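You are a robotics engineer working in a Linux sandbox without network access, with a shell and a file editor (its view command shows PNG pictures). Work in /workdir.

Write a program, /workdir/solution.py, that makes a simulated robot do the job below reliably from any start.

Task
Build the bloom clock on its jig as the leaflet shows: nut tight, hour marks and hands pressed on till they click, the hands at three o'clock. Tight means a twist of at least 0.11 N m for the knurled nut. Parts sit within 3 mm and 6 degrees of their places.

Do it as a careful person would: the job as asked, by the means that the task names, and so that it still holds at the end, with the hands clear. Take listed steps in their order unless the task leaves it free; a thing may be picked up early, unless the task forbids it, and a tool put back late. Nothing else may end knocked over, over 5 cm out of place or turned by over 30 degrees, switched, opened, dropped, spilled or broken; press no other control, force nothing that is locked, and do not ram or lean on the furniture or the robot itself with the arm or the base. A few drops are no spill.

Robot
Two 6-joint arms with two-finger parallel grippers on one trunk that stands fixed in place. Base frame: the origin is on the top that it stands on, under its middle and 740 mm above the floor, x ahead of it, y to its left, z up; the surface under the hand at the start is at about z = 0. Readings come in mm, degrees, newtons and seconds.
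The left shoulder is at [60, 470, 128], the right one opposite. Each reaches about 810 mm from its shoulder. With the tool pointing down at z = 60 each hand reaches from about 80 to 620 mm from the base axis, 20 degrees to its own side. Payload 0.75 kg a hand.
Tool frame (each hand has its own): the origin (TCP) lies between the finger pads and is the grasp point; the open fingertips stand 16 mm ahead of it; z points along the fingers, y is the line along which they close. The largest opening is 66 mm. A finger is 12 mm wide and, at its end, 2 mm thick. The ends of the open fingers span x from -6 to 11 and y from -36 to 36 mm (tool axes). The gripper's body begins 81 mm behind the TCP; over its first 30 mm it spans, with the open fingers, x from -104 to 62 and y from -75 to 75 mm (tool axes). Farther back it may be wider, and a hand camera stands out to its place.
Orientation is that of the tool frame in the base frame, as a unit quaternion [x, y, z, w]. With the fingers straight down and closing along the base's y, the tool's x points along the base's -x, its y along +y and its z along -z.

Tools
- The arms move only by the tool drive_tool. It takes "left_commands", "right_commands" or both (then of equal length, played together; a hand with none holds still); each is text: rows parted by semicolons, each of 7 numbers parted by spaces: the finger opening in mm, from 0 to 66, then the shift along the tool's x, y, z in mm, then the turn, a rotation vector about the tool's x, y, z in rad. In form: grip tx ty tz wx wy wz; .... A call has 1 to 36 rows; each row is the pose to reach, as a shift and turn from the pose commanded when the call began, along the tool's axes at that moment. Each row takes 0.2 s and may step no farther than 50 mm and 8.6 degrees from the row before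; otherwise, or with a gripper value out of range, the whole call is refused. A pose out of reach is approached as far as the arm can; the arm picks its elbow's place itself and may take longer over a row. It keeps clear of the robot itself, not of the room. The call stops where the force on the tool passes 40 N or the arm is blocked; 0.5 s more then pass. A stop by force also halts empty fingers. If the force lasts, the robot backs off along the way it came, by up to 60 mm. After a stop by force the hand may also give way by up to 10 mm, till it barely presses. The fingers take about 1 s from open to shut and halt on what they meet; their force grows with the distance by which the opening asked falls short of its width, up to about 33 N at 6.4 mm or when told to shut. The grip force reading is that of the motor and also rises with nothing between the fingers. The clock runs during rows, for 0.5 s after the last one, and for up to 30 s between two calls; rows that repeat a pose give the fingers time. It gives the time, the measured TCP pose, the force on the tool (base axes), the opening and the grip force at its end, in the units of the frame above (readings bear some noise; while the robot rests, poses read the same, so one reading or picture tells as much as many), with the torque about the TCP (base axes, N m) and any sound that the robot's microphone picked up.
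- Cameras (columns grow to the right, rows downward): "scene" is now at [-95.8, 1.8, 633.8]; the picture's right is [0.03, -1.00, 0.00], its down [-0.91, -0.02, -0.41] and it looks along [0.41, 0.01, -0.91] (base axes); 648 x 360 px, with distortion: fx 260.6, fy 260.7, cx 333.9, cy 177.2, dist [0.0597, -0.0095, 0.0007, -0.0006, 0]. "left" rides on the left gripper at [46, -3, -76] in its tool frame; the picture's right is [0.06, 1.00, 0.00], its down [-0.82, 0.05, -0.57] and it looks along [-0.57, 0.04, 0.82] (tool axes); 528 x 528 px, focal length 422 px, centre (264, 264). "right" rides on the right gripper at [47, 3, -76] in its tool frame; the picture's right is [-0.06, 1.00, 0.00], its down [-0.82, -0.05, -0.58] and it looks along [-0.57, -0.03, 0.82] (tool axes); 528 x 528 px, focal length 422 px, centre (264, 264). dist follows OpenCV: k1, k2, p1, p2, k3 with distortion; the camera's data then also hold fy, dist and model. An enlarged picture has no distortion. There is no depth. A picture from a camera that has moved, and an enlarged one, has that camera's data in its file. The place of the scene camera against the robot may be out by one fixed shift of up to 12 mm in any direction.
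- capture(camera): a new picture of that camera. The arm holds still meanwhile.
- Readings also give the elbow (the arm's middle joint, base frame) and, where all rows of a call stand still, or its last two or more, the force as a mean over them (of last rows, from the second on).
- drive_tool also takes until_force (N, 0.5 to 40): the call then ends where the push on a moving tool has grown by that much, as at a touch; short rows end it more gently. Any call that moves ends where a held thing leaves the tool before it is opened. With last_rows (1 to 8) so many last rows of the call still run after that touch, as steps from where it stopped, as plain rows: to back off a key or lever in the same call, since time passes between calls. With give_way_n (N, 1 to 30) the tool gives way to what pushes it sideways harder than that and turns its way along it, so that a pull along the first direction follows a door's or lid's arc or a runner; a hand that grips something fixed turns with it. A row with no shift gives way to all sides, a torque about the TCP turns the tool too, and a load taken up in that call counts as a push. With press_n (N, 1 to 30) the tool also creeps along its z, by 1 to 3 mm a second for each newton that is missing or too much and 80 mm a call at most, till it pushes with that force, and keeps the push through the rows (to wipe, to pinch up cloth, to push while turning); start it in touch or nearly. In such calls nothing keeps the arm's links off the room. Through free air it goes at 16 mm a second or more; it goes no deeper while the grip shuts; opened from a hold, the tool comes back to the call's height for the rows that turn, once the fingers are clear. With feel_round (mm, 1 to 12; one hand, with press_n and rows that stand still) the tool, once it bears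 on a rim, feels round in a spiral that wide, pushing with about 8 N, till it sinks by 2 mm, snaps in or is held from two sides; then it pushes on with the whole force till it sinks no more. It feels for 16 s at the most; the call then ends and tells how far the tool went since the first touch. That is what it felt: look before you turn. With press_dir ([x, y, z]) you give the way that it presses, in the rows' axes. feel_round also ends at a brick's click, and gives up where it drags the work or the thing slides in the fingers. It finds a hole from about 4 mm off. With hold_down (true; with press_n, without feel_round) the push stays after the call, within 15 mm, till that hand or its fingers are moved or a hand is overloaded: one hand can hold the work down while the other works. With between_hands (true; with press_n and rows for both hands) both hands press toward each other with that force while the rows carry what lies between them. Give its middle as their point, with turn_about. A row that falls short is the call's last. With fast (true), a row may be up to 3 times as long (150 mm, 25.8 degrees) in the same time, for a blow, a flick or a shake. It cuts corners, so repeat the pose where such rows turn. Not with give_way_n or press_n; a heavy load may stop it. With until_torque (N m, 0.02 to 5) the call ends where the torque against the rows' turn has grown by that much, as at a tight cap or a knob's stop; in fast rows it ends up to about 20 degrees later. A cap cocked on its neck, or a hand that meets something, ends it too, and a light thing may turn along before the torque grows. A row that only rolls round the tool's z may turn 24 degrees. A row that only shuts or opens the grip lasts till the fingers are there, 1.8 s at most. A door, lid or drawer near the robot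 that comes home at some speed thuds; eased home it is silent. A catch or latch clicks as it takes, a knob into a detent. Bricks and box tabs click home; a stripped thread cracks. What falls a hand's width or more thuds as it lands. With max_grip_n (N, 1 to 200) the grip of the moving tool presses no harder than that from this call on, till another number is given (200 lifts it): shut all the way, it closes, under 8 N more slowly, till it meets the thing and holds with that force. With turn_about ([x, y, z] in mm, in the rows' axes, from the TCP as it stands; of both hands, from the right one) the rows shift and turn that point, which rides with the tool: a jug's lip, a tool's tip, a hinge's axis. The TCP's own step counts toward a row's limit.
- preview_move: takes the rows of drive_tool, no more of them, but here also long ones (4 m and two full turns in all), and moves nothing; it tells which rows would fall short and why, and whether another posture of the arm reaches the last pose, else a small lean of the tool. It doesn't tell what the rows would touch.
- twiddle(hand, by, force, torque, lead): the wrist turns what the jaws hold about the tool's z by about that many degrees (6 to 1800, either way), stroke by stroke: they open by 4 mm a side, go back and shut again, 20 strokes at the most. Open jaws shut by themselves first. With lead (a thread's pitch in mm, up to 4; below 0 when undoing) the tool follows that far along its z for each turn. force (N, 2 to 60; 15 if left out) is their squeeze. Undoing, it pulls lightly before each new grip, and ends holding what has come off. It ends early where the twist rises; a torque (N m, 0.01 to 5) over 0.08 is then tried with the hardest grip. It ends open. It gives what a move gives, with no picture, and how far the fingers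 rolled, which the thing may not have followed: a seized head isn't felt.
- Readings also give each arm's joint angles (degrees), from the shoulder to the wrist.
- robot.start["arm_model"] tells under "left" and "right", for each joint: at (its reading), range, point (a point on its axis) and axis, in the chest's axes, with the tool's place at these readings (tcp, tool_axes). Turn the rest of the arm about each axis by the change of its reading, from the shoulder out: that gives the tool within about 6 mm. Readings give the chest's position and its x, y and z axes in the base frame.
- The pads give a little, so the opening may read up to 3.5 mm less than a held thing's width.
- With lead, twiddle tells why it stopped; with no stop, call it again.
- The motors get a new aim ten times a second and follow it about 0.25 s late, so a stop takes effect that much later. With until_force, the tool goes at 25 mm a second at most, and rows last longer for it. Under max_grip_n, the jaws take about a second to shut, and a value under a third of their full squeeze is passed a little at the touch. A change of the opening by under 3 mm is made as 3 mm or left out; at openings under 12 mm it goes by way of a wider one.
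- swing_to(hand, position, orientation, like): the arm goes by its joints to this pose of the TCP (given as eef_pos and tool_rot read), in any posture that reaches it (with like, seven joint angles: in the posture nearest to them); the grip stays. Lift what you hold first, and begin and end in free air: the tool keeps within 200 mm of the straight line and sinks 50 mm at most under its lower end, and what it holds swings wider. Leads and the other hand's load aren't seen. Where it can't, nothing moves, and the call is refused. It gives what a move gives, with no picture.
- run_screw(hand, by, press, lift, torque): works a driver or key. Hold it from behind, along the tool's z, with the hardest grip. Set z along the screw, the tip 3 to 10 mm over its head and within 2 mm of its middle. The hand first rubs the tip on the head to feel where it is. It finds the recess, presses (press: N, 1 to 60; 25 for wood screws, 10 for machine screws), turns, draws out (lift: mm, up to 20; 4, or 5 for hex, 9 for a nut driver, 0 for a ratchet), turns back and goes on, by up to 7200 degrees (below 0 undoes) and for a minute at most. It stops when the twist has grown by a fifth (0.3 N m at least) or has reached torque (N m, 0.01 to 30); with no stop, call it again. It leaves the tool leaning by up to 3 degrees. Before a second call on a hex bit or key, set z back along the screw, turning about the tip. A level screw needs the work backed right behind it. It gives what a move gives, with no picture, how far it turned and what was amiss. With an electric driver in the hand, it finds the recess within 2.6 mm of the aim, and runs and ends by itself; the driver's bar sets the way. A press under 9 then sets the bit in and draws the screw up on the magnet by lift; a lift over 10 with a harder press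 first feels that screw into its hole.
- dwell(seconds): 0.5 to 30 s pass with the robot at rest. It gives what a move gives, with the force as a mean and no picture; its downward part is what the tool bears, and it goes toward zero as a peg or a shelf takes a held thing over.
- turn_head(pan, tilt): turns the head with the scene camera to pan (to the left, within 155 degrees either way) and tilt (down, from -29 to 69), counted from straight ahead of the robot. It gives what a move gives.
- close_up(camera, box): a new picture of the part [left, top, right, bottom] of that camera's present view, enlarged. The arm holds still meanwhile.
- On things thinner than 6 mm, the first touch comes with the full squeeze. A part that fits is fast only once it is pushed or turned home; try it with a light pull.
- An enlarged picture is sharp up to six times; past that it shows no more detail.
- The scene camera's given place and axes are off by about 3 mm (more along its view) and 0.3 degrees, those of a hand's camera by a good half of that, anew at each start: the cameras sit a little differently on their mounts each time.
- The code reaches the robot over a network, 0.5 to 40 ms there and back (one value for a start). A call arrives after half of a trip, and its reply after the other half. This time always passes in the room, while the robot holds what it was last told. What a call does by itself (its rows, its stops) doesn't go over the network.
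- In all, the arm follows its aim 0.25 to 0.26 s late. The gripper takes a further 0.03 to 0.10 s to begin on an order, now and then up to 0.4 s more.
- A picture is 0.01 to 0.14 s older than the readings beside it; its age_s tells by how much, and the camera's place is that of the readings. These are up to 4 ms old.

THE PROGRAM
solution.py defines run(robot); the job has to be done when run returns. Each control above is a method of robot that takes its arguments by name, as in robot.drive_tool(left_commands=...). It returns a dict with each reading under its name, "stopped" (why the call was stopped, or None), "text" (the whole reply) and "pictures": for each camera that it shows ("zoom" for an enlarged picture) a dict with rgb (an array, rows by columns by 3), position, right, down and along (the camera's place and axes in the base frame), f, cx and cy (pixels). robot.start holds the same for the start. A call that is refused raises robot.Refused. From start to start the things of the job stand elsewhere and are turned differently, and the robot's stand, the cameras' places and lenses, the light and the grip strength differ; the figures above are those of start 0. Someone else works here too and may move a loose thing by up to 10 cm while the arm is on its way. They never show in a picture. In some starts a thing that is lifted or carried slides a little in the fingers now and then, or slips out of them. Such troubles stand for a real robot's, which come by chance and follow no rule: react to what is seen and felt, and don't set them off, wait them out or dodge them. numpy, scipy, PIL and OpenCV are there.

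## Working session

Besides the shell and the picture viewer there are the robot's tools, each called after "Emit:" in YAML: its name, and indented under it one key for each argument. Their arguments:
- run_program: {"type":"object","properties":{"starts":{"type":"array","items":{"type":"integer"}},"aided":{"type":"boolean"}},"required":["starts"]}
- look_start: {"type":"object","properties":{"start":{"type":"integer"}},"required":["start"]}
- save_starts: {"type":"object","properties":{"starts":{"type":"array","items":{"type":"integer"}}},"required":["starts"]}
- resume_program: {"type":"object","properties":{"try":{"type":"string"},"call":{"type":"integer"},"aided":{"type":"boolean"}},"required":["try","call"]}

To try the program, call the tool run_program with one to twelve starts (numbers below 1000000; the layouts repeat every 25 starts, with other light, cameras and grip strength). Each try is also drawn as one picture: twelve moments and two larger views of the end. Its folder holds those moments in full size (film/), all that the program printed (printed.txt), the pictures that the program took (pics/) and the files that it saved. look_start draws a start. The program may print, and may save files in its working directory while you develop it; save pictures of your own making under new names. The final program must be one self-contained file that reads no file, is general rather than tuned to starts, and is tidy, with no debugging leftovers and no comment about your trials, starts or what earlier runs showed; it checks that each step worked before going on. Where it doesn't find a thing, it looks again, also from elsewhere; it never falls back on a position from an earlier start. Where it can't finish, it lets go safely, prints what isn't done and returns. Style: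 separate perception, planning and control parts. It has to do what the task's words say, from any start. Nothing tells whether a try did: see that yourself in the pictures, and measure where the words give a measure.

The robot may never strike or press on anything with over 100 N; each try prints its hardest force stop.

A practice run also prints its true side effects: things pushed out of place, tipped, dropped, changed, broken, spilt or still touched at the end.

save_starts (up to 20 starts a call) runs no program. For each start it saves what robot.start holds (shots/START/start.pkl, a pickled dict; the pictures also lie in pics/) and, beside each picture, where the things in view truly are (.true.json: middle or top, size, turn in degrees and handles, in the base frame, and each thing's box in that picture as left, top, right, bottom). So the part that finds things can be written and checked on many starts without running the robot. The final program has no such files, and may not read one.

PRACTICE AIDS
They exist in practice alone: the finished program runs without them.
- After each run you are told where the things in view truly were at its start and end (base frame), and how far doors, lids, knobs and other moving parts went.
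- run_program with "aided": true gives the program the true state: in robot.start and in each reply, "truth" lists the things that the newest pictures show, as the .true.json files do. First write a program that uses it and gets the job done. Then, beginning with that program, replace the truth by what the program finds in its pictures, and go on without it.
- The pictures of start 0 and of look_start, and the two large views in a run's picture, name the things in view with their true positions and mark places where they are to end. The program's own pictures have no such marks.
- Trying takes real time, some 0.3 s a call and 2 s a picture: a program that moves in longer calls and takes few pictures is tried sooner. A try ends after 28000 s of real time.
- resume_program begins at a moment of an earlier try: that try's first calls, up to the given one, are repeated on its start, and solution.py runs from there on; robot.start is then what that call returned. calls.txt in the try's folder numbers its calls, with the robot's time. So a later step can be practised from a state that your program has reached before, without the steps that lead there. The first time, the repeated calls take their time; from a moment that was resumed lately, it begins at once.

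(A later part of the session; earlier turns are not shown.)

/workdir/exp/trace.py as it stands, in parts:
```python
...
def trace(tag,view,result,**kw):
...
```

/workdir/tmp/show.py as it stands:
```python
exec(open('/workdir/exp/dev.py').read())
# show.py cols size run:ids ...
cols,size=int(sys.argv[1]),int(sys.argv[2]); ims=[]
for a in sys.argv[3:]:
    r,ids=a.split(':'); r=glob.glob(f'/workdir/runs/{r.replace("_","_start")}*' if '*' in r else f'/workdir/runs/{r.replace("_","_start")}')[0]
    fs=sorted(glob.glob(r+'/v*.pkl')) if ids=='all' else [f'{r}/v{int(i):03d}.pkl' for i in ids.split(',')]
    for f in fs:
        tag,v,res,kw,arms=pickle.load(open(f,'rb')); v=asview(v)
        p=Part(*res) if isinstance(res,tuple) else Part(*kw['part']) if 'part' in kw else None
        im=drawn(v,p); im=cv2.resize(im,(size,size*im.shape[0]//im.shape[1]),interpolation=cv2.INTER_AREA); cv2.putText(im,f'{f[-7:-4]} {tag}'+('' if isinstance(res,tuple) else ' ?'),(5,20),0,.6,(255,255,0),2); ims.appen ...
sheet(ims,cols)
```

```bash
cd /workdir && cat > tmp/stat.py <<'E'
import sys,glob,re,numpy as np
np.set_printoptions(precision=2,suppress=True,linewidth=180)
for d in sorted(glob.glob(f'/workdir/runs/{sys.argv[1]}*')):
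    L=open(d+'/trace.txt').read().split('\n'); out=[]; f=0; n=0; first=None
    for l in L:
        if ' sunk ' in l:
            n+=1
            if n==1: first=float(re.findall(r'-?[\d.]+',l.split('off=')[1])[2])
        if ' push force' in l: f=int(float(l.split('force=')[1].split()[0]))
        if 'checkpoint' in l and n: out.append(f'{l.split()[2][:2]}:{first:.1f}x{n}/{f}'); f=n=0
    print(d[-11:],' '.join(out))
    S=[float(l.split('secs=')[1].split()[0]) for l in L if ' settle ' in l]; print('   settle',len(S),round(np.mean(S),1),max(S),sum('ok=0' in l for l in L))
E
python3 tmp/stat.py 036; for s in 0 4 7; do sed -n '/checkpoint washer/,/checkpoint tighten/p' runs/036_start$s/trace.txt | grep -v "settle\|survey\|hover\|examine\|gripped" | cut -c1-150 | sed 's/\[([^]]*\]//' | awk '!/ nut nut/ || ++n%3==1'; done
```

```text
/036_start0 mo:0.4x1/0 wa:1.7x2/0 nu:6.7x1/0 la:1.0x1/15 la:2.3x1/15 la:2.8x2/10 la:1.1x1/15 sm:1.3x1/10 sm:3.8x3/10 sm:1.5x1/10 sm:1.1x1/10 sm:1.1x1/10 sm:2.3x1/10 sm:2.4x1/10
   settle 38 4.0 13.6 0
/036_start2 mo:0.1x1/0 wa:1.3x1/0
   settle 5 2.5 5.7 0
/036_start4 mo:0.4x1/0 wa:1.7x2/0 nu:5.8x1/0 la:0.9x1/15 la:2.0x1/10 la:1.0x1/10 la:1.0x1/10 sm:0.7x1/10 sm:1.9x1/10 sm:1.1x1/15 sm:0.9x1/10 sm:1.1x1/10 sm:1.5x1/10 sm:1.3x1/10 sm:0.7x1/10 ho:1.3x1/10 mi:-0.2x1/10
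   settle 45 4.0 10.2 0
/036_start7 mo:0.4x1/0 wa:3.0x2/0 nu:6.5x1/0 la:0.7x1/10 la:2.1x1/15 la:0.9x1/10 la:1.6x1/10 sm:1.9x3/10 sm:0.9x1/10 sm:1.7x1/10 sm:0.9x1/10 sm:3.7x5/10 sm:0.9x1/10 sm:2.1x1/10 sm:3.8x3/15 ho:3.4x5/10
   settle 49 4.6 16.8 0
== checkpoint washer call 165 t=195.2
 25 t=199 shaft movement [308.85 -57.19  40.  ] tilt 0.0  d=[-0.4   0.67  0.  ] [0. 0. 0.] share=0.88
 26 t=212 face off=[-0.29 -0.28  0.47] turn=[0.03 0.16 0.02] z=51.46
 27 t=226 face off=[-0.51  0.84 -0.2 ] turn=[-0.49  0.52  0.16] z=124.8
 28 t=228 face off=[ 1.01 -0.36  0.74] turn=[ 0.18  0.12 -0.13] z=97.74
 29 t=229 face off=[ 0.16 -0.46 -0.87] turn=[-0.27  0.   -0.01] z=96.13
 30 t=232 face off=[0.63 0.15 0.02] turn=[0.22 0.08 0.05] z=82.52
 31 t=233 face off=[-0.54 -0.26 -0.47] turn=[0.23 0.16 0.04] z=82.03
 32 t=235 face off=[-0.59  0.33 -0.27] turn=[-0.33  0.05  0.05] z=82.23
 33 t=236 face off=[-0.07  0.66  0.06] turn=[ 0.15 -0.24 -0.  ] z=82.56
 34 t=238 face off=[ 0.03 -0.18  0.04] turn=[ 0.07  0.03 -0.01] z=82.54
 35 t=247 face off=[ 0.72 -0.79  2.19] turn=[-0.06  0.03 -0.12] z=65.69
== checkpoint face call 214 t=248.5
 41 t=271 held nut [ 255.32 -282.75   28.73] tilt 0.2  d=[-0.27 -0.42  0.98] [-0.28  0.22 -0.  ]
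 42 t=275 held nut [318.46 -42.81 103.77] tilt 0.4  d=[ 0.08  0.08 -0.01] [-0.26 -0.62  0.  ]
 43 t=275 shaft movement [309.34 -57.57  40.  ] tilt 0.0  d=[0.1  0.28 0.  ] [0. 0. 0.] share=0.95
 46 t=281 sunk off=[ 0.34 -0.4   6.7 ]
 47 t=285 left nut [309.76 -57.66  71.1 ] tilt 0.0  d=[ 0.41 -0.09  0.  ] [0. 0. 0.]
== checkpoint nut call 253 t=285.7
 48 t=292 nut nut [309.63 -57.7   71.23] tilt 0.1  d=[-0.12 -0.03  0.13] [-0.12 -0.04  0.  ]
 54 t=354 nut nut [309.38 -57.42  68.88] tilt 0.4  d=[-0.14 -0.08  0.13] [-0.04  0.08  0.  ]
 60 t=414 nut nut [309.18 -57.34  66.19] tilt 0.2  d=[-0.19  0.14 -0.16] [ 0.03 -0.13 -0.  ]
 64 t=439 met h=0.09
 65 t=441 twist q=-71.8 tq=[ 0.18 -0.19  0.14]
 66 t=442 twist q=-71.7 tq=[ 0.19 -0.24  0.06]
 67 t=443 twist q=-70.94 tq=[0.15 0.12 0.06]
 68 t=444 twist q=-70.89 tq=[ 0.24 -0.2   0.12]
 69 t=445 twist q=-70.86 tq=[ 0.24 -0.21  0.07]
 70 t=446 twist q=-70.62 tq=[ 0.36 -0.02  0.2 ]
 71 t=447 twist q=-70.53 tq=[ 0.32 -0.28  0.2 ]
 72 t=448 twist q=-70.12 tq=[ 0.4  -0.31  0.27]
== checkpoint tightening the nut call 347 t=453.4
== checkpoint washer call 175 t=212.5
 25 t=217 shaft movement [309.39 -59.31  40.  ] tilt 0.0  d=[-0.19 -0.43  0.  ] [0. 0. 0.] share=0.9
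 26 t=229 face off=[ 0.08  0.03 -0.06] turn=[ 0.01 -0.01  0.  ] z=51.04
 27 t=242 face off=[-2.27 -0.88  1.27] turn=[-1.74  1.48 -0.45] z=126.27
 28 t=244 face off=[0.24 0.81 0.08] turn=[ 0.18 -0.05  0.09] z=97.08
 29 t=246 face off=[-0.24  0.18  0.02] turn=[ 0.3  -0.21 -0.11] z=97.02
 30 t=248 face off=[ 1.16 -0.69 -1.02] turn=[-0.4   0.21  0.16] z=81.48
 31 t=250 face off=[-0.38 -0.34  0.77] turn=[ 1.1  -0.5  -0.03] z=83.27
 32 t=251 face off=[-1.12 -0.73  0.37] turn=[-0.12 -0.08 -0.18] z=82.87
 33 t=253 face off=[ 0.77  0.52 -0.7 ] turn=[-0.58  0.09  0.03] z=81.8
 34 t=254 face off=[-0.42  0.69 -0.04] turn=[-0.59  0.22  0.03] z=82.46
 35 t=256 face off=[ 0.04  0.18 -1.19] turn=[-0.4   0.49  0.1 ] z=81.31
 36 t=265 face off=[1.02 0.55 1.99] turn=[-0.02  0.01 -0.25] z=65.49
== checkpoint face call 225 t=266.4
 40 t=282 TROUBLE why=the nut is no longer where it was
 46 t=303 held nut [ 146.28 -206.64   27.29] tilt 0.5  d=[-0.22 -0.23  0.3 ] [-0.37  0.38 -0.  ]
 47 t=308 held nut [317.95 -44.27 103.47] tilt 0.7  d=[ 0.16  0.17 -0.21] [-0.34 -0.69  0.  ]
 48 t=308 shaft movement [310.15 -58.59  40.  ] tilt 0.0  d=[0.57 0.29 0.  ] [0. 0. 0.] share=0.94
 51 t=321 sunk off=[-0.45 -0.33  5.85]
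 52 t=325 left nut [309.66 -58.65  71.1 ] tilt 0.0  d=[-0.49 -0.05  0.  ] [0. 0. 0.]
== checkpoint nut call 292 t=326.2
 53 t=333 nut nut [309.74 -58.56  71.37] tilt 0.1  d=[0.08 0.09 0.27] [-0.01 -0.11  0.  ]
 59 t=394 nut nut [310.34 -58.42  68.77] tilt 0.4  d=[ 0.91 -0.27  0.07] [-0.11 -0.05 -0.  ]
 65 t=453 nut nut [309.93 -58.85  66.12] tilt 0.2  d=[-0.2   0.23  0.1 ] [-0.01 -0.03  0.  ]
 69 t=475 met h=-0.04
 70 t=477 twist q=-61.21 tq=[ 0.23 -0.12  0.11]
 71 t=478 twist q=-60.62 tq=[ 0.3  -0.16  0.12]
 72 t=479 twist q=-60.09 tq=[ 0.28 -0.17  0.11]
 73 t=480 twist q=-59.52 tq=[ 0.26 -0.1   0.09]
 74 t=482 twist q=-59.27 tq=[ 0.15 -0.11  0.09]
 75 t=483 twist q=-59.0 tq=[ 0.31 -0.12  0.18]
 76 t=484 twist q=-58.9 tq=[ 0.33 -0.1   0.19]
 77 t=485 twist q=-58.9 tq=[-0.48  0.21  0.15]
 78 t=486 twist q=-58.3 tq=[-0.31  0.2   0.16]
 79 t=487 twist q=-58.3 tq=[-0.08  0.12  0.18]
 80 t=488 twist q=-57.8 tq=[-0.27  0.13  0.24]
== checkpoint tightening the nut call 395 t=493.3
== checkpoint washer call 163 t=206.8
 25 t=211 shaft movement [ 356.61 -111.5    40.  ] tilt 0.0  d=[-0.16 -0.08  0.  ] [0. 0. 0.] share=0.94
 26 t=221 face off=[ 0.06  0.06 -0.14] turn=[ 0.03 -0.02  0.  ] z=50.95
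 27 t=234 face off=[-0.03 -0.21  0.39] turn=[-0.61  0.08 -0.06] z=125.39
 28 t=236 face off=[ 0.58 -0.08  1.41] turn=[-1.19 -0.42  0.19] z=98.41
 29 t=239 face off=[ 0.03  0.69 -0.31] turn=[-0.22 -0.2  -0.21] z=82.19
 30 t=240 face off=[-0.36 -0.72 -0.67] turn=[-0.28 -0.01  0.08] z=81.83
 31 t=242 face off=[ 0.46  0.26 -0.13] turn=[-0.49 -0.24 -0.17] z=82.37
 32 t=244 face off=[-0.33 -0.72  0.4 ] turn=[0.75 0.49 0.12] z=82.9
 33 t=245 face off=[ 0.23  0.04 -1.23] turn=[-0.02  0.14 -0.14] z=81.27
 34 t=254 face off=[ 0.2  -0.15  1.98] turn=[-0.07 -0.01  0.4 ] z=65.48
== checkpoint face call 208 t=255.3
 40 t=278 held nut [ 172.19 -280.19   26.63] tilt 0.8  d=[-0.36 -0.2   0.5 ] [-0.43  0.42  0.  ]
 41 t=281 held nut [368.88 -99.23 104.34] tilt 0.3  d=[ 0.12  0.08 -0.12] [-0.19 -0.44 -0.  ]
 42 t=281 shaft movement [ 356.7  -111.64   40.  ] tilt 0.0  d=[-0.06 -0.23  0.  ] [0. 0. 0.] share=0.92
 45 t=290 sunk off=[0.13 0.22 6.45]
 46 t=294 left nut [ 357.05 -111.25   71.1 ] tilt 0.0  d=[0.34 0.39 0.  ] [0. 0. 0.]
== checkpoint nut call 247 t=295.1
 47 t=303 nut nut [ 356.94 -111.     71.43] tilt 0.2  d=[-0.1   0.26  0.33] [ 0.1  -0.19  0.  ]
 53 t=360 nut nut [ 357.74 -110.32   68.79] tilt 0.2  d=[-0.07  0.25  0.01] [0.34 0.02 0.  ]
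 59 t=416 nut nut [ 358.03 -110.42   66.5 ] tilt 0.4  d=[0.46 0.07 0.27] [-0.19  0.01 -0.  ]
 63 t=439 met h=0.45
 64 t=441 twist q=-90.66 tq=[-0.07 -0.06  0.08]
 65 t=442 twist q=-90.56 tq=[ 0.05 -0.19  0.15]
 66 t=444 twist q=-90.3 tq=[ 0.23 -0.3   0.16]
 67 t=445 twist q=-90.07 tq=[ 0.15 -0.21  0.18]
 68 t=446 twist q=-89.86 tq=[ 0.22 -0.34  0.16]
 69 t=447 twist q=-89.5 tq=[ 0.27 -0.35  0.22]
== checkpoint tightening the nut call 332 t=451.8
```

```bash
cd /workdir && for s in 7 4; do grep "face p=" runs/036_start$s/trace.txt; sed -n '/checkpoint small mark 8/,/checkpoint minute/p' runs/036_start$s/trace.txt | grep -v "survey\|hover\|examine\|gripped\|search" | head -27| cut -c1-150; done;  python3 tmp/show.py 4 400 036_7:264,270,273,282 2>&1 | tail -1
```

```text
 70 t=501 face p=[ 357.83 -109.78   65.04] yaw=-0.31 m=[ 356.7  -111.64   40.  ]
== checkpoint small mark 8 call 950 t=1137.7
260 t=1153 settle ok=1.0 secs=1.1 miss=[-0.13  0.24  0.56]
262 t=1156 held hour hand [  86.07 -350.62   26.78] tilt 1.0 [0.79, 0.81] d=[ 0.21 -0.04 -0.17] [0.24 0.5  0.35]
263 t=1166 held hour hand [ 342.41 -118.76  104.99] tilt 4.0 [0.85, 0.87] d=[0.42 0.31 0.43] [ 3.12  2.71 -2.69]
264 t=1166 shaft movement [ 356.56 -111.54   40.  ] tilt 0.0 [0.85, 0.87] d=[-1.27 -1.76  0.  ] [0. 0. 0.] share=0.94
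265 t=1172 settle ok=1.0 secs=3.4 miss=[ 0.14 -0.71 -4.  ]
266 t=1181 settle ok=1.0 secs=7.8 miss=[ 0.07 -0.24 -3.84]
267 t=1183 sunk off=[ 0.27 -0.1   3.35]
268 t=1185 sunk off=[ 0.26 -0.1   3.05]
269 t=1186 sunk off=[ 0.2  -0.16  2.01]
270 t=1186 held hour hand [ 356.66 -111.61   77.22] tilt 1.0 [(0.9, 'ho', 1)] d=[-0.1   0.09  0.21] [-0.35  0.99  2.  ]
271 t=1186 TROUBLE why=the hour hand has turned in the fingers
272 t=1189 held hour hand [ 355.88 -112.3   121.38] tilt 1.0 [(0.91, 'ho', 1)] d=[-0.02  0.02  0.04] [ 0.09 -0.3   0.49]
273 t=1190 held hour hand [ 342.78 -122.37  102.08] tilt 1.2 [0.77, 0.78] d=[ 0.08 -0.12 -0.37] [ 0.59 -0.84 -3.95]
274 t=1190 shaft movement [ 356.65 -111.87   40.  ] tilt 0.0 [0.77, 0.78] d=[ 0.09 -0.34  0.  ] [0. 0. 0.] share=0.94
275 t=1196 settle ok=1.0 secs=2.3 miss=[-0.44  0.24 -3.33]
276 t=1207 settle ok=1.0 secs=10.1 miss=[-0.23 -0.44 -5.09]
277 t=1210 sunk off=[0.15 0.15 6.54]
278 t=1211 sunk off=[0.08 0.02 2.21]
279 t=1211 held hour hand [ 356.68 -111.82   77.26] tilt 0.8 [(0.9, 'ho', 1)] d=[-0.06  0.03  0.05] [-0.21  0.58  0.3 ]
280 t=1214 push force=10.0 F=[-2.7 -3.4  0.8] p=[ 356.3  -111.77   74.62]
281 t=1214 pushed off=[-0.35  0.1  -0.38]
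282 t=1218 left hour hand [ 356.8  -111.38   74.82] tilt 3.7 [0.87, 0.87] d=[ 0.14  0.5  -0.18] [2.54 2.69 3.04]
== checkpoint hour hand call 1020 t=1220.4
286 t=1239 TROUBLE why=the minute hand is no longer where it was
289 t=1251 awkward p=[ 172.39 -538.14    0.  ] axis=[0. 0. 1.]
298 t=1303 awkward p=[ 172.39 -538.14    0.  ] axis=[0. 0. 1.]
 81 t=543 face p=[309.51 -58.86  65.02] yaw=-2.57 m=[310.15 -58.59  40.  ]
== checkpoint small mark 8 call 910 t=1041.9
235 t=1059 settle ok=1.0 secs=2.2 miss=[-0.26 -0.01  0.15]
237 t=1063 held hour hand [ 138.93 -360.37   28.04] tilt 3.4 [(0.88, 'ho', 3)] d=[ 0.64  0.42 -0.36] [-3.3  -1.26  1.27]
238 t=1071 held hour hand [293.3  -66.13 104.58] tilt 1.5 [0.86, 0.87] d=[0.09 0.11 0.18] [0.65 1.16 0.02]
239 t=1071 shaft movement [309.59 -59.26  40.  ] tilt 0.0 [0.86, 0.87] d=[ 0.07 -0.39  0.  ] [0. 0. 0.] share=0.97
240 t=1075 settle ok=1.0 secs=1.2 miss=[ 0.22  0.05 -2.82]
241 t=1078 settle ok=1.0 secs=1.1 miss=[-0.08 -0.04 -2.47]
242 t=1080 sunk off=[-0.25 -0.3   1.28]
243 t=1080 held hour hand [309.22 -59.5   76.3 ] tilt 1.6 [(0.93, 'ho', 2)] d=[-0.11  0.05  0.01] [-0.95  0.38  1.35]
244 t=1082 push force=10.0 F=[-2.4 -6.9  2.1] p=[309.19 -59.19  74.71]
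245 t=1082 pushed off=[-0.4   0.07 -0.29]
246 t=1086 left hour hand [309.23 -59.45  74.66] tilt 1.1 [(0.88, 'ho', 1)] d=[-0.35 -0.19 -0.34] [-0.59 -0.98 -1.37]
== checkpoint hour hand call 951 t=1086.9
250 t=1104 settle ok=1.0 secs=1.1 miss=[ 0.03 -0.06 -0.14]
252 t=1108 held minute hand [ 283.96 -406.96   27.03] tilt 0.5 [(0.95, 'mi', 0)] d=[ 0.65 -0.13 -0.74] [ 0.29 -0.45  0.64]
253 t=1113 held minute hand [320.44 -44.27 102.1 ] tilt 0.4 [(0.96, 'mi', 0)] d=[ 0.05  0.09 -0.32] [-0.19  0.16  1.14]
254 t=1113 shaft movement [309.4  -59.13  40.  ] tilt 0.0 [(0.96, 'mi', 0)] d=[-0.19  0.13  0.  ] [0. 0. 0.] share=0.86
255 t=1118 settle ok=1.0 secs=3.4 miss=[ 0.11 -0.26 -1.9 ]
256 t=1120 sunk off=[ 0.07 -0.24 -0.25]
257 t=1120 held minute hand [309.32 -59.53  83.59] tilt 1.5 [0.83, 0.81] d=[-0.15 -0.17  0.54] [-0.04  0.12  0.35]
258 t=1124 push force=10.0 F=[-0.3 -0.6  6.4] p=[309.6  -59.08  82.61]
259 t=1124 pushed off=[ 0.2   0.05 -0.69]
260 t=1128 left minute hand [309.06 -59.03  82.84] tilt 2.1 [(0.89, 'mi', 2)] d=[-0.34  0.1  -0.46] [ 0.52  2.04 -1.4 ]
== checkpoint minute hand call 991 t=1128.5
```

```bash
cd /workdir; wc -l src/*.py exp/*.py
```

```text
    15 src/a_head.py
    85 src/b_dims.py
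   159 src/c_geometry.py
   180 src/d_view.py
   124 src/d_zedges.py
    98 src/e_face.py
   145 src/f_survey.py
   167 src/g_close.py
    72 src/j_calibration.py
   153 src/k_bench.py
   164 src/l_plan.py
   157 src/l_transfer.py
    44 src/l_zface.py
   205 src/m_arm.py
    56 src/n_cameras.py
   146 src/p_rig.py
   196 src/q_hand.py
    91 src/r_pair.py
   221 src/s_job.py
    43 exp/base.py
    39 exp/calib.py
    54 exp/dev.py
    25 exp/e1.py
    29 exp/e10.py
    22 exp/e11.py
    61 exp/e12.py
    21 exp/e13.py
    19 exp/e14.py
    34 exp/e15.py
    21 exp/e2.py
    24 exp/e3.py
    28 exp/e4.py
    24 exp/e5.py
    20 exp/e6.py
    19 exp/e7.py
    17 exp/e8.py
    11 exp/e9.py
    28 exp/fitcal.py
    19 exp/fitcal2.py
    36 exp/fitcal3.py
    16 exp/main.py
    38 exp/rings.py
     1 exp/skip.py
    79 exp/trace.py
    26 exp/vis.py
  3232 total
```

```bash
cd /workdir; cat src/a_head.py src/b_dims.py src/c_geometry.py src/d_view.py
```

```text
"""Builds the bloom clock on its jig.

Lengths are in mm, angles in degrees, forces in N. Poses are 4 x 4 matrices in the base frame.
The parts of this file: dimensions, geometry, perception, calibration, planning, control, the job.
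"""
from collections import namedtuple
from contextlib import suppress
from functools import lru_cache, partial
from itertools import product

import cv2
import numpy as np
from scipy.optimize import least_squares
from scipy.spatial.transform import Rotation

# ======================================================================================
# Dimensions of the robot and of the kit
# ======================================================================================

SHOULDER = {"left": np.array([60.0, 470.0, 128.0]), "right": np.array([60.0, -470.0, 128.0])}
JOINT_SENSE = {"left": np.array([-1, 1, 1, -1, 1, -1]), "right": np.ones(6)}
UPPER_ARM = np.array([59.55, 0.0, 300.0])
FOREARM = 300.0
WRIST_TO_TCP = 200.0
# The ranges in which the joints are used; the elbow and the wrist always stay bent.
JOINT_LOW = np.array([-120, -90, 56, -110, 20, -172])
JOINT_HIGH = np.array([150, 66, 168, 110, 120, 172])
# The back of the right elbow has to stay on this side of the wall.
ELBOW_LEAST_Y = -542.0
WIDE_OPEN = 66.0
CAMERA_PLACE = {"left": np.array([46.44, -2.77, -76.1]), "right": np.array([46.44, 2.77, -76.1])}
FINGERTIP_Z = 16.0
FINGERTIPS = np.array([3.45, 0.0, FINGERTIP_Z])
# Sections of a finger: height over its end, least and most x, inner and outer y beyond half the opening.
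FINGER = np.array([[0, -1.6, 8.5, -0.2, 1.2], [70, -28, 27, 7, 30], [92, -20, 20, 7, 30]])
# The rest of a hand as boxes in its tool frame: rail, camera, bracket, wrist.
HAND_BOXES = [((-42, -78, -105), (30, 78, -74)), ((20, -14, -102), (62, 14, -74)),
              ((-106, -31, -148), (-30, 31, -92)), ((-45, -33, -235), (35, 33, -100))]
LINK_RADIUS = 40.0

# The part of the table on which the kit may lie.
BENCH_LOW, BENCH_HIGH = np.array([-10.0, -610.0]), np.array([680.0, 330.0])
LEAFLET_HALF_WIDTH, LEAFLET_HEIGHT, LEAFLET_LEAN = 215.0, 270.0, 33.0
BOARD_HALF, BOARD_TOP = (57.0, 92.5), 12.0
BOARD_POST = np.array([0.0, -74.5, 0.0])

# The jig's frame lies on the table under its middle, with x toward twelve o'clock.
JIG_RADIUS, JIG_TOP = 95.0, 12.0
JIG_SCREWS = np.array([[0, 62.1, 13.0], [0, -62.1, 13.0]])
POST_CIRCLE, POST_RADIUS, POST_TOP = 84.0, 5.0, 58.8
NEST_OUTER, NEST_INNER, NEST_GAP, NEST_FLOOR, NEST_TOP = 33.9, 28.75, 14.2, 40.0, 48.5

FACE_RADIUS = 90.0
FACE_THICKNESS = 6.0
FACE_REST_RADIUS, FACE_REST_TOP = 70.0, 45.0
# The face's frame lies in its painted side, with x toward twelve o'clock.
HOUR_HOLES = np.array([[74 * np.cos(hour * np.pi / 6), -74 * np.sin(hour * np.pi / 6), 0] for hour in range(12)])
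RING_RADII = {"large mark": (4.4, 6.0), "small mark": (2.9, 4.5)}
HOUR_SIZE = ["small mark" if hour % 3 else "large mark" for hour in range(12)]

# How pink the painting is near the rim, every half hour from twelve on, as on the leaflet.
PINKNESS = np.array([0, 0, 1, 1, 1, 1, 1, 8, 3, 3, 7, 9, 7, 0, 1, 0, 2, 4, 6, 3, 0, 1, 0, 0])

# A part's frame lies in the middle of its foot, with z up its axis; a clock hand points along x.
Part = namedtuple("Part", "kind frame")
# The round pieces of each part, as (radius, height) of their edges from the foot up.
PIECES = {
    "small mark": [[(1.7, 0), (2.7, 1), (2.7, 5)], [(6.5, 5), (6.5, 12.8), (5.3, 14)]],
    "large mark": [[(3.2, 0), (4.2, 1), (4.2, 5)], [(9.5, 5), (9.5, 12.8), (8.3, 14)]],
    "washer": [[(12.7, 0), (13, 0.3), (13, 2.7), (12.7, 3)]],
    "nut": [[(11, 0), (11, 8.5), (10.5, 9)]],
    "hour hand": [[(6.97, 0), (6.97, 7.55), (6.53, 8)]],
    "minute hand": [[(6.97, 0), (6.97, 7.55), (6.53, 8)]],
    "movement": [[(4, 16), (4, 32.7), (3, 34.7)], [(2.5, 34.7), (2.5, 42.6), (1.9, 43.3)], [(1.5, 43.3), (1.5, 49.3), (0.9, 50)]],
}
BORE = {"washer": 4.45, "nut": 4.33, "hour hand": 2.69, "minute hand": 1.67}
BLADE_LENGTH = {"hour hand": 48.0, "minute hand": 68.0}
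BLADE_HALF_WIDTH = {"hour hand": 5.5, "minute hand": 4.25}
MARKS = ("small mark", "large mark")
ROUND = (*MARKS, "washer", "nut")
# Where a part is gripped: its width there, the height of that piece's middle, how far down the fingertips
# may reach, and the squeeze.
Grip = namedtuple("Grip", "width middle lowest squeeze")
GRIPS = {"small mark": Grip(13, 9.5, 6.8, 200), "large mark": Grip(19, 9.5, 6.8, 200), "washer": Grip(26, 1.5, 0.7, 6),
         "nut": Grip(22, 4.5, 2.2, 200), "hour hand": Grip(14, 4, 2.6, 200), "minute hand": Grip(14, 4, 2.6, 200),
         "movement": Grip(8, 25, 20, 200)}
CASE_HALF, CASE_TOP = 28.0, 16.0
MARK_PIN = 5.0
# The heights over its seat at which a part meets something that it has to slip into or onto, and how true it must be there.
GATES = {"small mark": [(5.0, 0.35)], "large mark": [(5.0, 0.35)], "movement": [(8.5, 0.35)], "washer": [(34.0, 1.0), (18.7, 0.4)],
         "nut": [(25.0, 1.0), (9.7, 0.4)], "hour hand": [(15.0, 0.6), (8.3, 0.3)], "minute hand": [(7.0, 0.3)]}
# How high over its seat a part comes to rest before it is pressed or screwed on.
LOOSE_HEIGHT = {"small mark": 1.0, "large mark": 1.0, "movement": 0.0, "washer": 0.0, "nut": 6.1, "hour hand": 1.0, "minute hand": 1.0}
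# The heights of the seats over the movement's foot.
SEAT_HEIGHT = {"washer": 16.0, "nut": 25.0, "hour hand": 35.0, "minute hand": 43.3}
FACE_HEIGHT = NEST_FLOOR + 25.0
NUT_TWIST, THREAD_PITCH = 0.21, 1.0
WASHER_REST = 21.0



# ======================================================================================
# Geometry and arm kinematics
# ======================================================================================

UP = np.array([0.0, 0.0, 1.0])
TOOL_DOWN = np.diag([-1.0, 1.0, -1.0])


class Trouble(Exception):
    """A step did not work out."""


class Stopped(Trouble):
    """An arm was stopped on its way."""


def rot_x(degrees):
    c, s = np.cos(np.radians(degrees)), np.sin(np.radians(degrees))
    return np.array([[1, 0, 0], [0, c, -s], [0, s, c]])


def rot_y(degrees):
    c, s = np.cos(np.radians(degrees)), np.sin(np.radians(degrees))
    return np.array([[c, 0, s], [0, 1, 0], [-s, 0, c]])


def rot_z(degrees):
    c, s = np.cos(np.radians(degrees)), np.sin(np.radians(degrees))
    return np.array([[c, -s, 0], [s, c, 0], [0, 0, 1]])


def pose(position=(0, 0, 0), rotation=None):
    matrix = np.eye(4)
    matrix[:3, 3] = position
    if rotation is not None:
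        matrix[:3, :3] = rotation
    return matrix


def inverse(frame):
    return pose(-frame[:3, 3] @ frame[:3, :3], frame[:3, :3].T)


def apply(frame, points):
    return np.asarray(points, float) @ frame[:3, :3].T + frame[:3, 3]


def shifted(frame, shift):
    return pose(frame[:3, 3] + shift, frame[:3, :3])


def nudge(vector):
    """The pose given by three shifts and a rotation vector in degrees."""
    return pose(vector[:3], cv2.Rodrigues(np.radians(np.asarray(vector[3:], float)))[0])


def turn_vector(rotation):
    return np.degrees(Rotation.from_matrix(rotation).as_rotvec())


def unit(vector):
    return vector / np.maximum(np.linalg.norm(vector, axis=-1, keepdims=True), 1e-9)


def wrap(degrees, period=360.0):
    return (degrees + period / 2) % period - period / 2


def heading(vector):
    return np.degrees(np.arctan2(vector[1], vector[0]))


def angle_between(a, b):
    return np.degrees(np.arccos(np.clip(unit(np.asarray(a, float)) @ unit(np.asarray(b, float)), -1, 1)))


def swing_onto(a, b):
    """The least rotation that takes direction a to direction b."""
    return nudge(np.r_[0, 0, 0, unit(np.cross(a, b)) * angle_between(a, b)])[:3, :3]


def flat_distance(a, b):
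    return float(np.hypot(a[0] - b[0], a[1] - b[1]))


def circle(radius, height=0.0, count=48):
    angles = np.arange(count) * 2 * np.pi / count
    return np.c_[radius * np.cos(angles), radius * np.sin(angles), np.full(count, height)]


def box_corners(low, high):
    return np.array(list(product(*zip(low, high))), float)


def middle_of(part):
    return apply(part.frame, GRIPS[part.kind].middle * UP)


def blend(start, end, share):
    """The pose that lies this share of the straight way from start to end."""
    turn = turn_vector(start[:3, :3].T @ end[:3, :3])
    return shifted(start @ nudge(np.r_[0, 0, 0, turn * share]), (end[:3, 3] - start[:3, 3]) * share)


def arm_chain(base, joints):
    """Elbow, wrist and tool pose for six joint angles; an arm's base is the fixed frame at its shoulder."""
    waist = base[:3, :3] @ rot_z(joints[0])
    elbow = base[:3, 3] + waist @ rot_y(joints[1]) @ UPPER_ARM
    forearm = waist @ rot_y(joints[1] + joints[2])
    wrist = elbow + FOREARM * forearm[:, 2]
    tool = forearm @ rot_z(joints[3]) @ rot_y(joints[4]) @ rot_z(joints[5])
    return elbow, wrist, pose(wrist + WRIST_TO_TCP * tool[:, 2], tool)


def tool_pose(base, joints):
    return arm_chain(base, joints)[2]


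def joints_for(base, tool):
    """The joint angles, elbow up and wrist bent down, that reach a tool pose; None if it is too far away."""
    tool = inverse(base) @ tool
    wrist = tool[:3, 3] - WRIST_TO_TCP * tool[:3, 2]
    upper, span = np.linalg.norm(UPPER_ARM), np.linalg.norm(wrist)
    if not abs(upper - FOREARM) < span < upper + FOREARM:
        return None
    crank = np.degrees(np.arctan2(UPPER_ARM[0], UPPER_ARM[2]))
    at_shoulder = np.degrees(np.arccos((upper ** 2 + span ** 2 - FOREARM ** 2) / (2 * upper * span)))
    at_elbow = np.degrees(np.arccos((upper ** 2 + FOREARM ** 2 - span ** 2) / (2 * upper * FOREARM)))
    arm = [heading(wrist), angle_between(wrist, UP) - at_shoulder - crank, 180 - at_elbow + crank]
    hand = (rot_z(arm[0]) @ rot_y(arm[1] + arm[2])).T @ tool[:3, :3]
    return np.array(arm + [heading(hand[:, 2]), angle_between(hand[:, 2], UP), heading([-hand[2, 0], hand[2, 1]])])


def joint_axes(base, joints):
    """A point on each joint's axis, and each axis."""
    elbow, wrist, tool = arm_chain(base, joints)
    waist = base[:3, :3] @ rot_z(joints[0])
    forearm = waist @ rot_y(joints[1] + joints[2]) @ rot_z(joints[3])
    points = np.array([base[:3, 3], base[:3, 3], elbow, wrist, wrist, wrist])
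    return points, np.array([waist[:, 2], waist[:, 1], waist[:, 1], forearm[:, 2], forearm[:, 1], tool[:3, 2]])


def joint_torques(base, joints, point, force):
    """What a force at a point of the hand does to each joint, in N m."""
    points, axes = joint_axes(base, joints)
    return (np.cross(point - points, force) * axes).sum(1) / 1000


def levers(base, joints):
    """How far, in metres, the weight of the forearm and hand lies from each joint, as that joint feels it."""
    elbow, wrist, tool = arm_chain(base, joints)
    at_hand = joint_torques(base, joints, wrist + 100 * tool[:3, 2], -UP)
    return at_hand + joint_torques(base, joints, (elbow + wrist) / 2, -UP) * [0, 1, 1, 0, 0, 0]


def tool_turn(yaw, pitch=0.0):
    """Fingers down, the camera looking toward a heading; a pitch over 0 raises the camera's side."""
    return rot_z(yaw) @ TOOL_DOWN @ rot_y(pitch)

# ======================================================================================
# Perception: pictures
# ======================================================================================

def stated_frame(picture):
    """The camera pose that comes with a picture."""
    axes = np.c_[picture["right"], picture["down"], picture["along"]]
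    return pose(picture["position"], Rotation.from_matrix(axes).as_matrix())


class View:
    """A picture together with the pose of its camera."""

    def __init__(self, picture, frame):
        self.rgb = np.asarray(picture["rgb"], np.float32)
        self.size = np.array(self.rgb.shape[1::-1])
        self.focal = np.array([picture["f"], picture.get("fy", picture["f"])], float)
        self.centre = np.array([picture["cx"], picture["cy"]], float)
        self.lens = picture.get("dist")
        self.stated = stated_frame(picture)
        self.frame = frame
        self.covers = []
        self.channels = {}

    @property
    def eye(self):
        return self.frame[:3, 3]

    def depth(self, points):
        return (np.asarray(points, float) - self.eye) @ self.frame[:3, 2]

    def scale(self, point):
        """Pixels per mm at a point."""
        return self.focal[0] / max(self.depth(point), 1.0)

    def project(self, points):
        local = (np.asarray(points, float) - self.eye) @ self.frame[:3, :3]
        flat = local[..., :2] / np.maximum(local[..., 2:], 1.0)
        if self.lens is not None:
            square = np.minimum((flat ** 2).sum(-1, keepdims=True), 4.0)
            flat = flat * (1 + self.lens[0] * square + self.lens[1] * square ** 2)
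        return flat * self.focal + self.centre

    def shows(self, pixels, margin=0.0):
        return np.all((pixels > margin) & (pixels < self.size - margin), axis=-1)

    def hidden(self, points, covers=None):
        """Which points lie within the outline of a convex body: by default of a finger or what else is in the way."""
        pixels, result = self.project(points), np.zeros(len(points), bool)
        for corners in self.covers if covers is None else covers:
            hull = cv2.convexHull(self.project(corners).astype(np.float32))[:, 0]
            sides = np.roll(hull, -1, 0) - hull
            result |= np.all(((pixels[:, None] - hull) * sides[:, ::-1] * [-1, 1]).sum(2) > 0, axis=1)
        return result

    def ray(self, pixels):
        flat = (np.asarray(pixels, float) - self.centre) / self.focal
        return unit(np.concatenate([flat, np.ones_like(flat[..., :1])], -1)) @ self.frame[:3, :3].T

    def on_plane(self, pixels, height):
        ray = self.ray(pixels)
        return self.eye + ray * (height - self.eye[2]) / ray[..., 2:]

    def sample(self, image, pixels, border=cv2.BORDER_REPLICATE):
        """Values of an image at a two-dimensional array of pixels."""
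        pixels = np.clip(pixels - 0.5, -1e4, 1e4).astype(np.float32)
        return cv2.remap(image, pixels[..., 0], pixels[..., 1], cv2.INTER_LINEAR, borderMode=border)

    def flatten(self, image, frame, half, per_mm):
        """An image as it lies in the xy plane of a frame: rows along x, columns along y."""
        steps = np.arange(-round(half * per_mm), round(half * per_mm) + 1) / per_mm
        x, y = np.meshgrid(steps, steps, indexing="ij")
        shrink = self.scale(frame[:3, 3]) / per_mm
        if shrink > 1.5:
            image = cv2.GaussianBlur(image, (0, 0), 0.4 * shrink)
        return self.sample(image, self.project(apply(frame, np.stack([x, y, 0 * x], -1))), cv2.BORDER_CONSTANT)

    def channel(self, *weights):
        """A weighted sum of red, green and blue."""
        if weights not in self.channels:
            self.channels[weights] = self.rgb @ np.array(weights, np.float32)
        return self.channels[weights]


def finger_covers(opening, margin=0.5):
    """The corners of both fingers in the tool frame, a little enlarged."""
    corners = np.concatenate([box_corners((least - margin, inner - margin, FINGERTIP_Z - height + margin),
                                          (most + margin, outer + margin, FINGERTIP_Z - height + margin))
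                              for height, least, most, inner, outer in FINGER[:2]]) + [0, opening / 2, 0]
    return [corners, corners * [1, -1, 1]]


def peak(scores):
    """Where an array is highest, counted from its middle to a part of a cell, and how high."""
    row, column = np.unravel_index(np.argmax(scores), scores.shape)
    place = np.array([row, column], float)
    for axis, line, index in ((0, scores[:, column], row), (1, scores[row], column)):
        if 0 < index < len(line) - 1:
            before, at, after = line[index - 1:index + 2]
            place[axis] += 0.5 * (before - after) / min(before - 2 * at + after, -1e-9)
    return place - (np.array(scores.shape) - 1) / 2, float(scores[row, column])


def brightness(view):
    return view.channel(0.33, 0.34, 0.33)


def darkness(view):
    return view.channel(-0.33, -0.34, -0.33)


def woodness(view):
    return view.channel(1, 0, -1.1)


def goldness(view):
    return view.channel(0, 1, -1.55)


def redness(view):
    return view.channel(1, -1.6, 0)


def tealness(view):
    return view.channel(-1.3, 0.7, 0.3)


def yellow_share(view):
    """Near 0 on the table, about 0.5 on wood and over 0.7 on gold."""
    return 1 - (view.rgb[..., 2] + 2) / (view.rgb[..., 0] + 2)


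def table_colour(rgb):
    """The colour of what is grey in a picture that is mostly table."""
    pixels = np.asarray(rgb, np.float32)[::4, ::4].reshape(-1, 3)
    pixels = pixels[pixels.min(1) > 0.6 * np.percentile(pixels[pixels > 0], 70)]
    return np.median(pixels[pixels.min(1) > 0.72 * pixels.max(1)], 0)


def ring_kernel(inner, outer, surround, per_mm):
    """Responds to a ring that is brighter than the band round it."""
    steps = np.arange(-int((outer + surround + 1) * per_mm), int((outer + surround + 1) * per_mm) + 1) / per_mm
    radius = np.hypot(*np.meshgrid(steps, steps))

    def band(low, high):
        weight = np.clip((radius - low) * per_mm + 0.5, 0, 1) * np.clip((high - radius) * per_mm + 0.5, 0, 1)
        return weight / weight.sum()

    return (band(inner, outer) - band(outer, outer + surround)).astype(np.float32)


def box_kernel(half, surround, turn, per_mm, front_only=False):
    """Responds to a turned rectangle that is brighter than the band round it, or than that before and beside it."""
    reach = int((np.hypot(*half) + 1.5 * surround) * per_mm)
    x, y = np.meshgrid(*[np.arange(-reach, reach + 1) / per_mm] * 2, indexing="ij")
    along, across, _ = np.moveaxis(np.stack([x, y, 0 * x], -1) @ rot_z(turn), -1, 0)
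    outside = np.maximum(np.abs(along) - half[0], np.abs(across) - half[1])
    inner, outer = (np.clip((edge - outside) * per_mm + 0.5, 0, 1) for edge in (0, surround))
    band = (outer - inner) * ((along < half[0]) | (not front_only))
    return (inner / inner.sum() - band / band.sum()).astype(np.float32)


def overhead(views, low, high, per_mm):
    """Joins pictures from one place into one that looks straight down on the table, whose grey is made 100."""
    eye, size = views[0].eye, ((np.asarray(high) - low) * per_mm).astype(int)
    picture = {"position": eye, "right": [0, -1, 0], "down": [-1, 0, 0], "along": -UP, "f": per_mm * eye[2],
               "cx": (high[1] - eye[1]) * per_mm, "cy": (high[0] - eye[0]) * per_mm, "rgb": np.zeros((*size, 3))}
    joined = View(picture, stated_frame(picture))

    def to_pixels(view):
        lens = [[view.focal[0], 0, view.centre[0] - 0.5], [0, view.focal[1], view.centre[1] - 0.5], [0, 0, 1]]
        return lens @ view.frame[:3, :3].T

    for view in views:
        warp, shape = to_pixels(joined) @ np.linalg.inv(to_pixels(view)), tuple(size[::-1].tolist())
        inside = cv2.warpPerspective(np.pad(np.ones(view.size[::-1] - 8, np.uint8), 4), warp, shape, flags=cv2.INTER_NEAREST)
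        joined.rgb[inside > 0] = cv2.warpPerspective(view.rgb, warp, shape)[inside > 0]
    joined.rgb *= 100 / table_colour(joined.rgb)
    return joined
```

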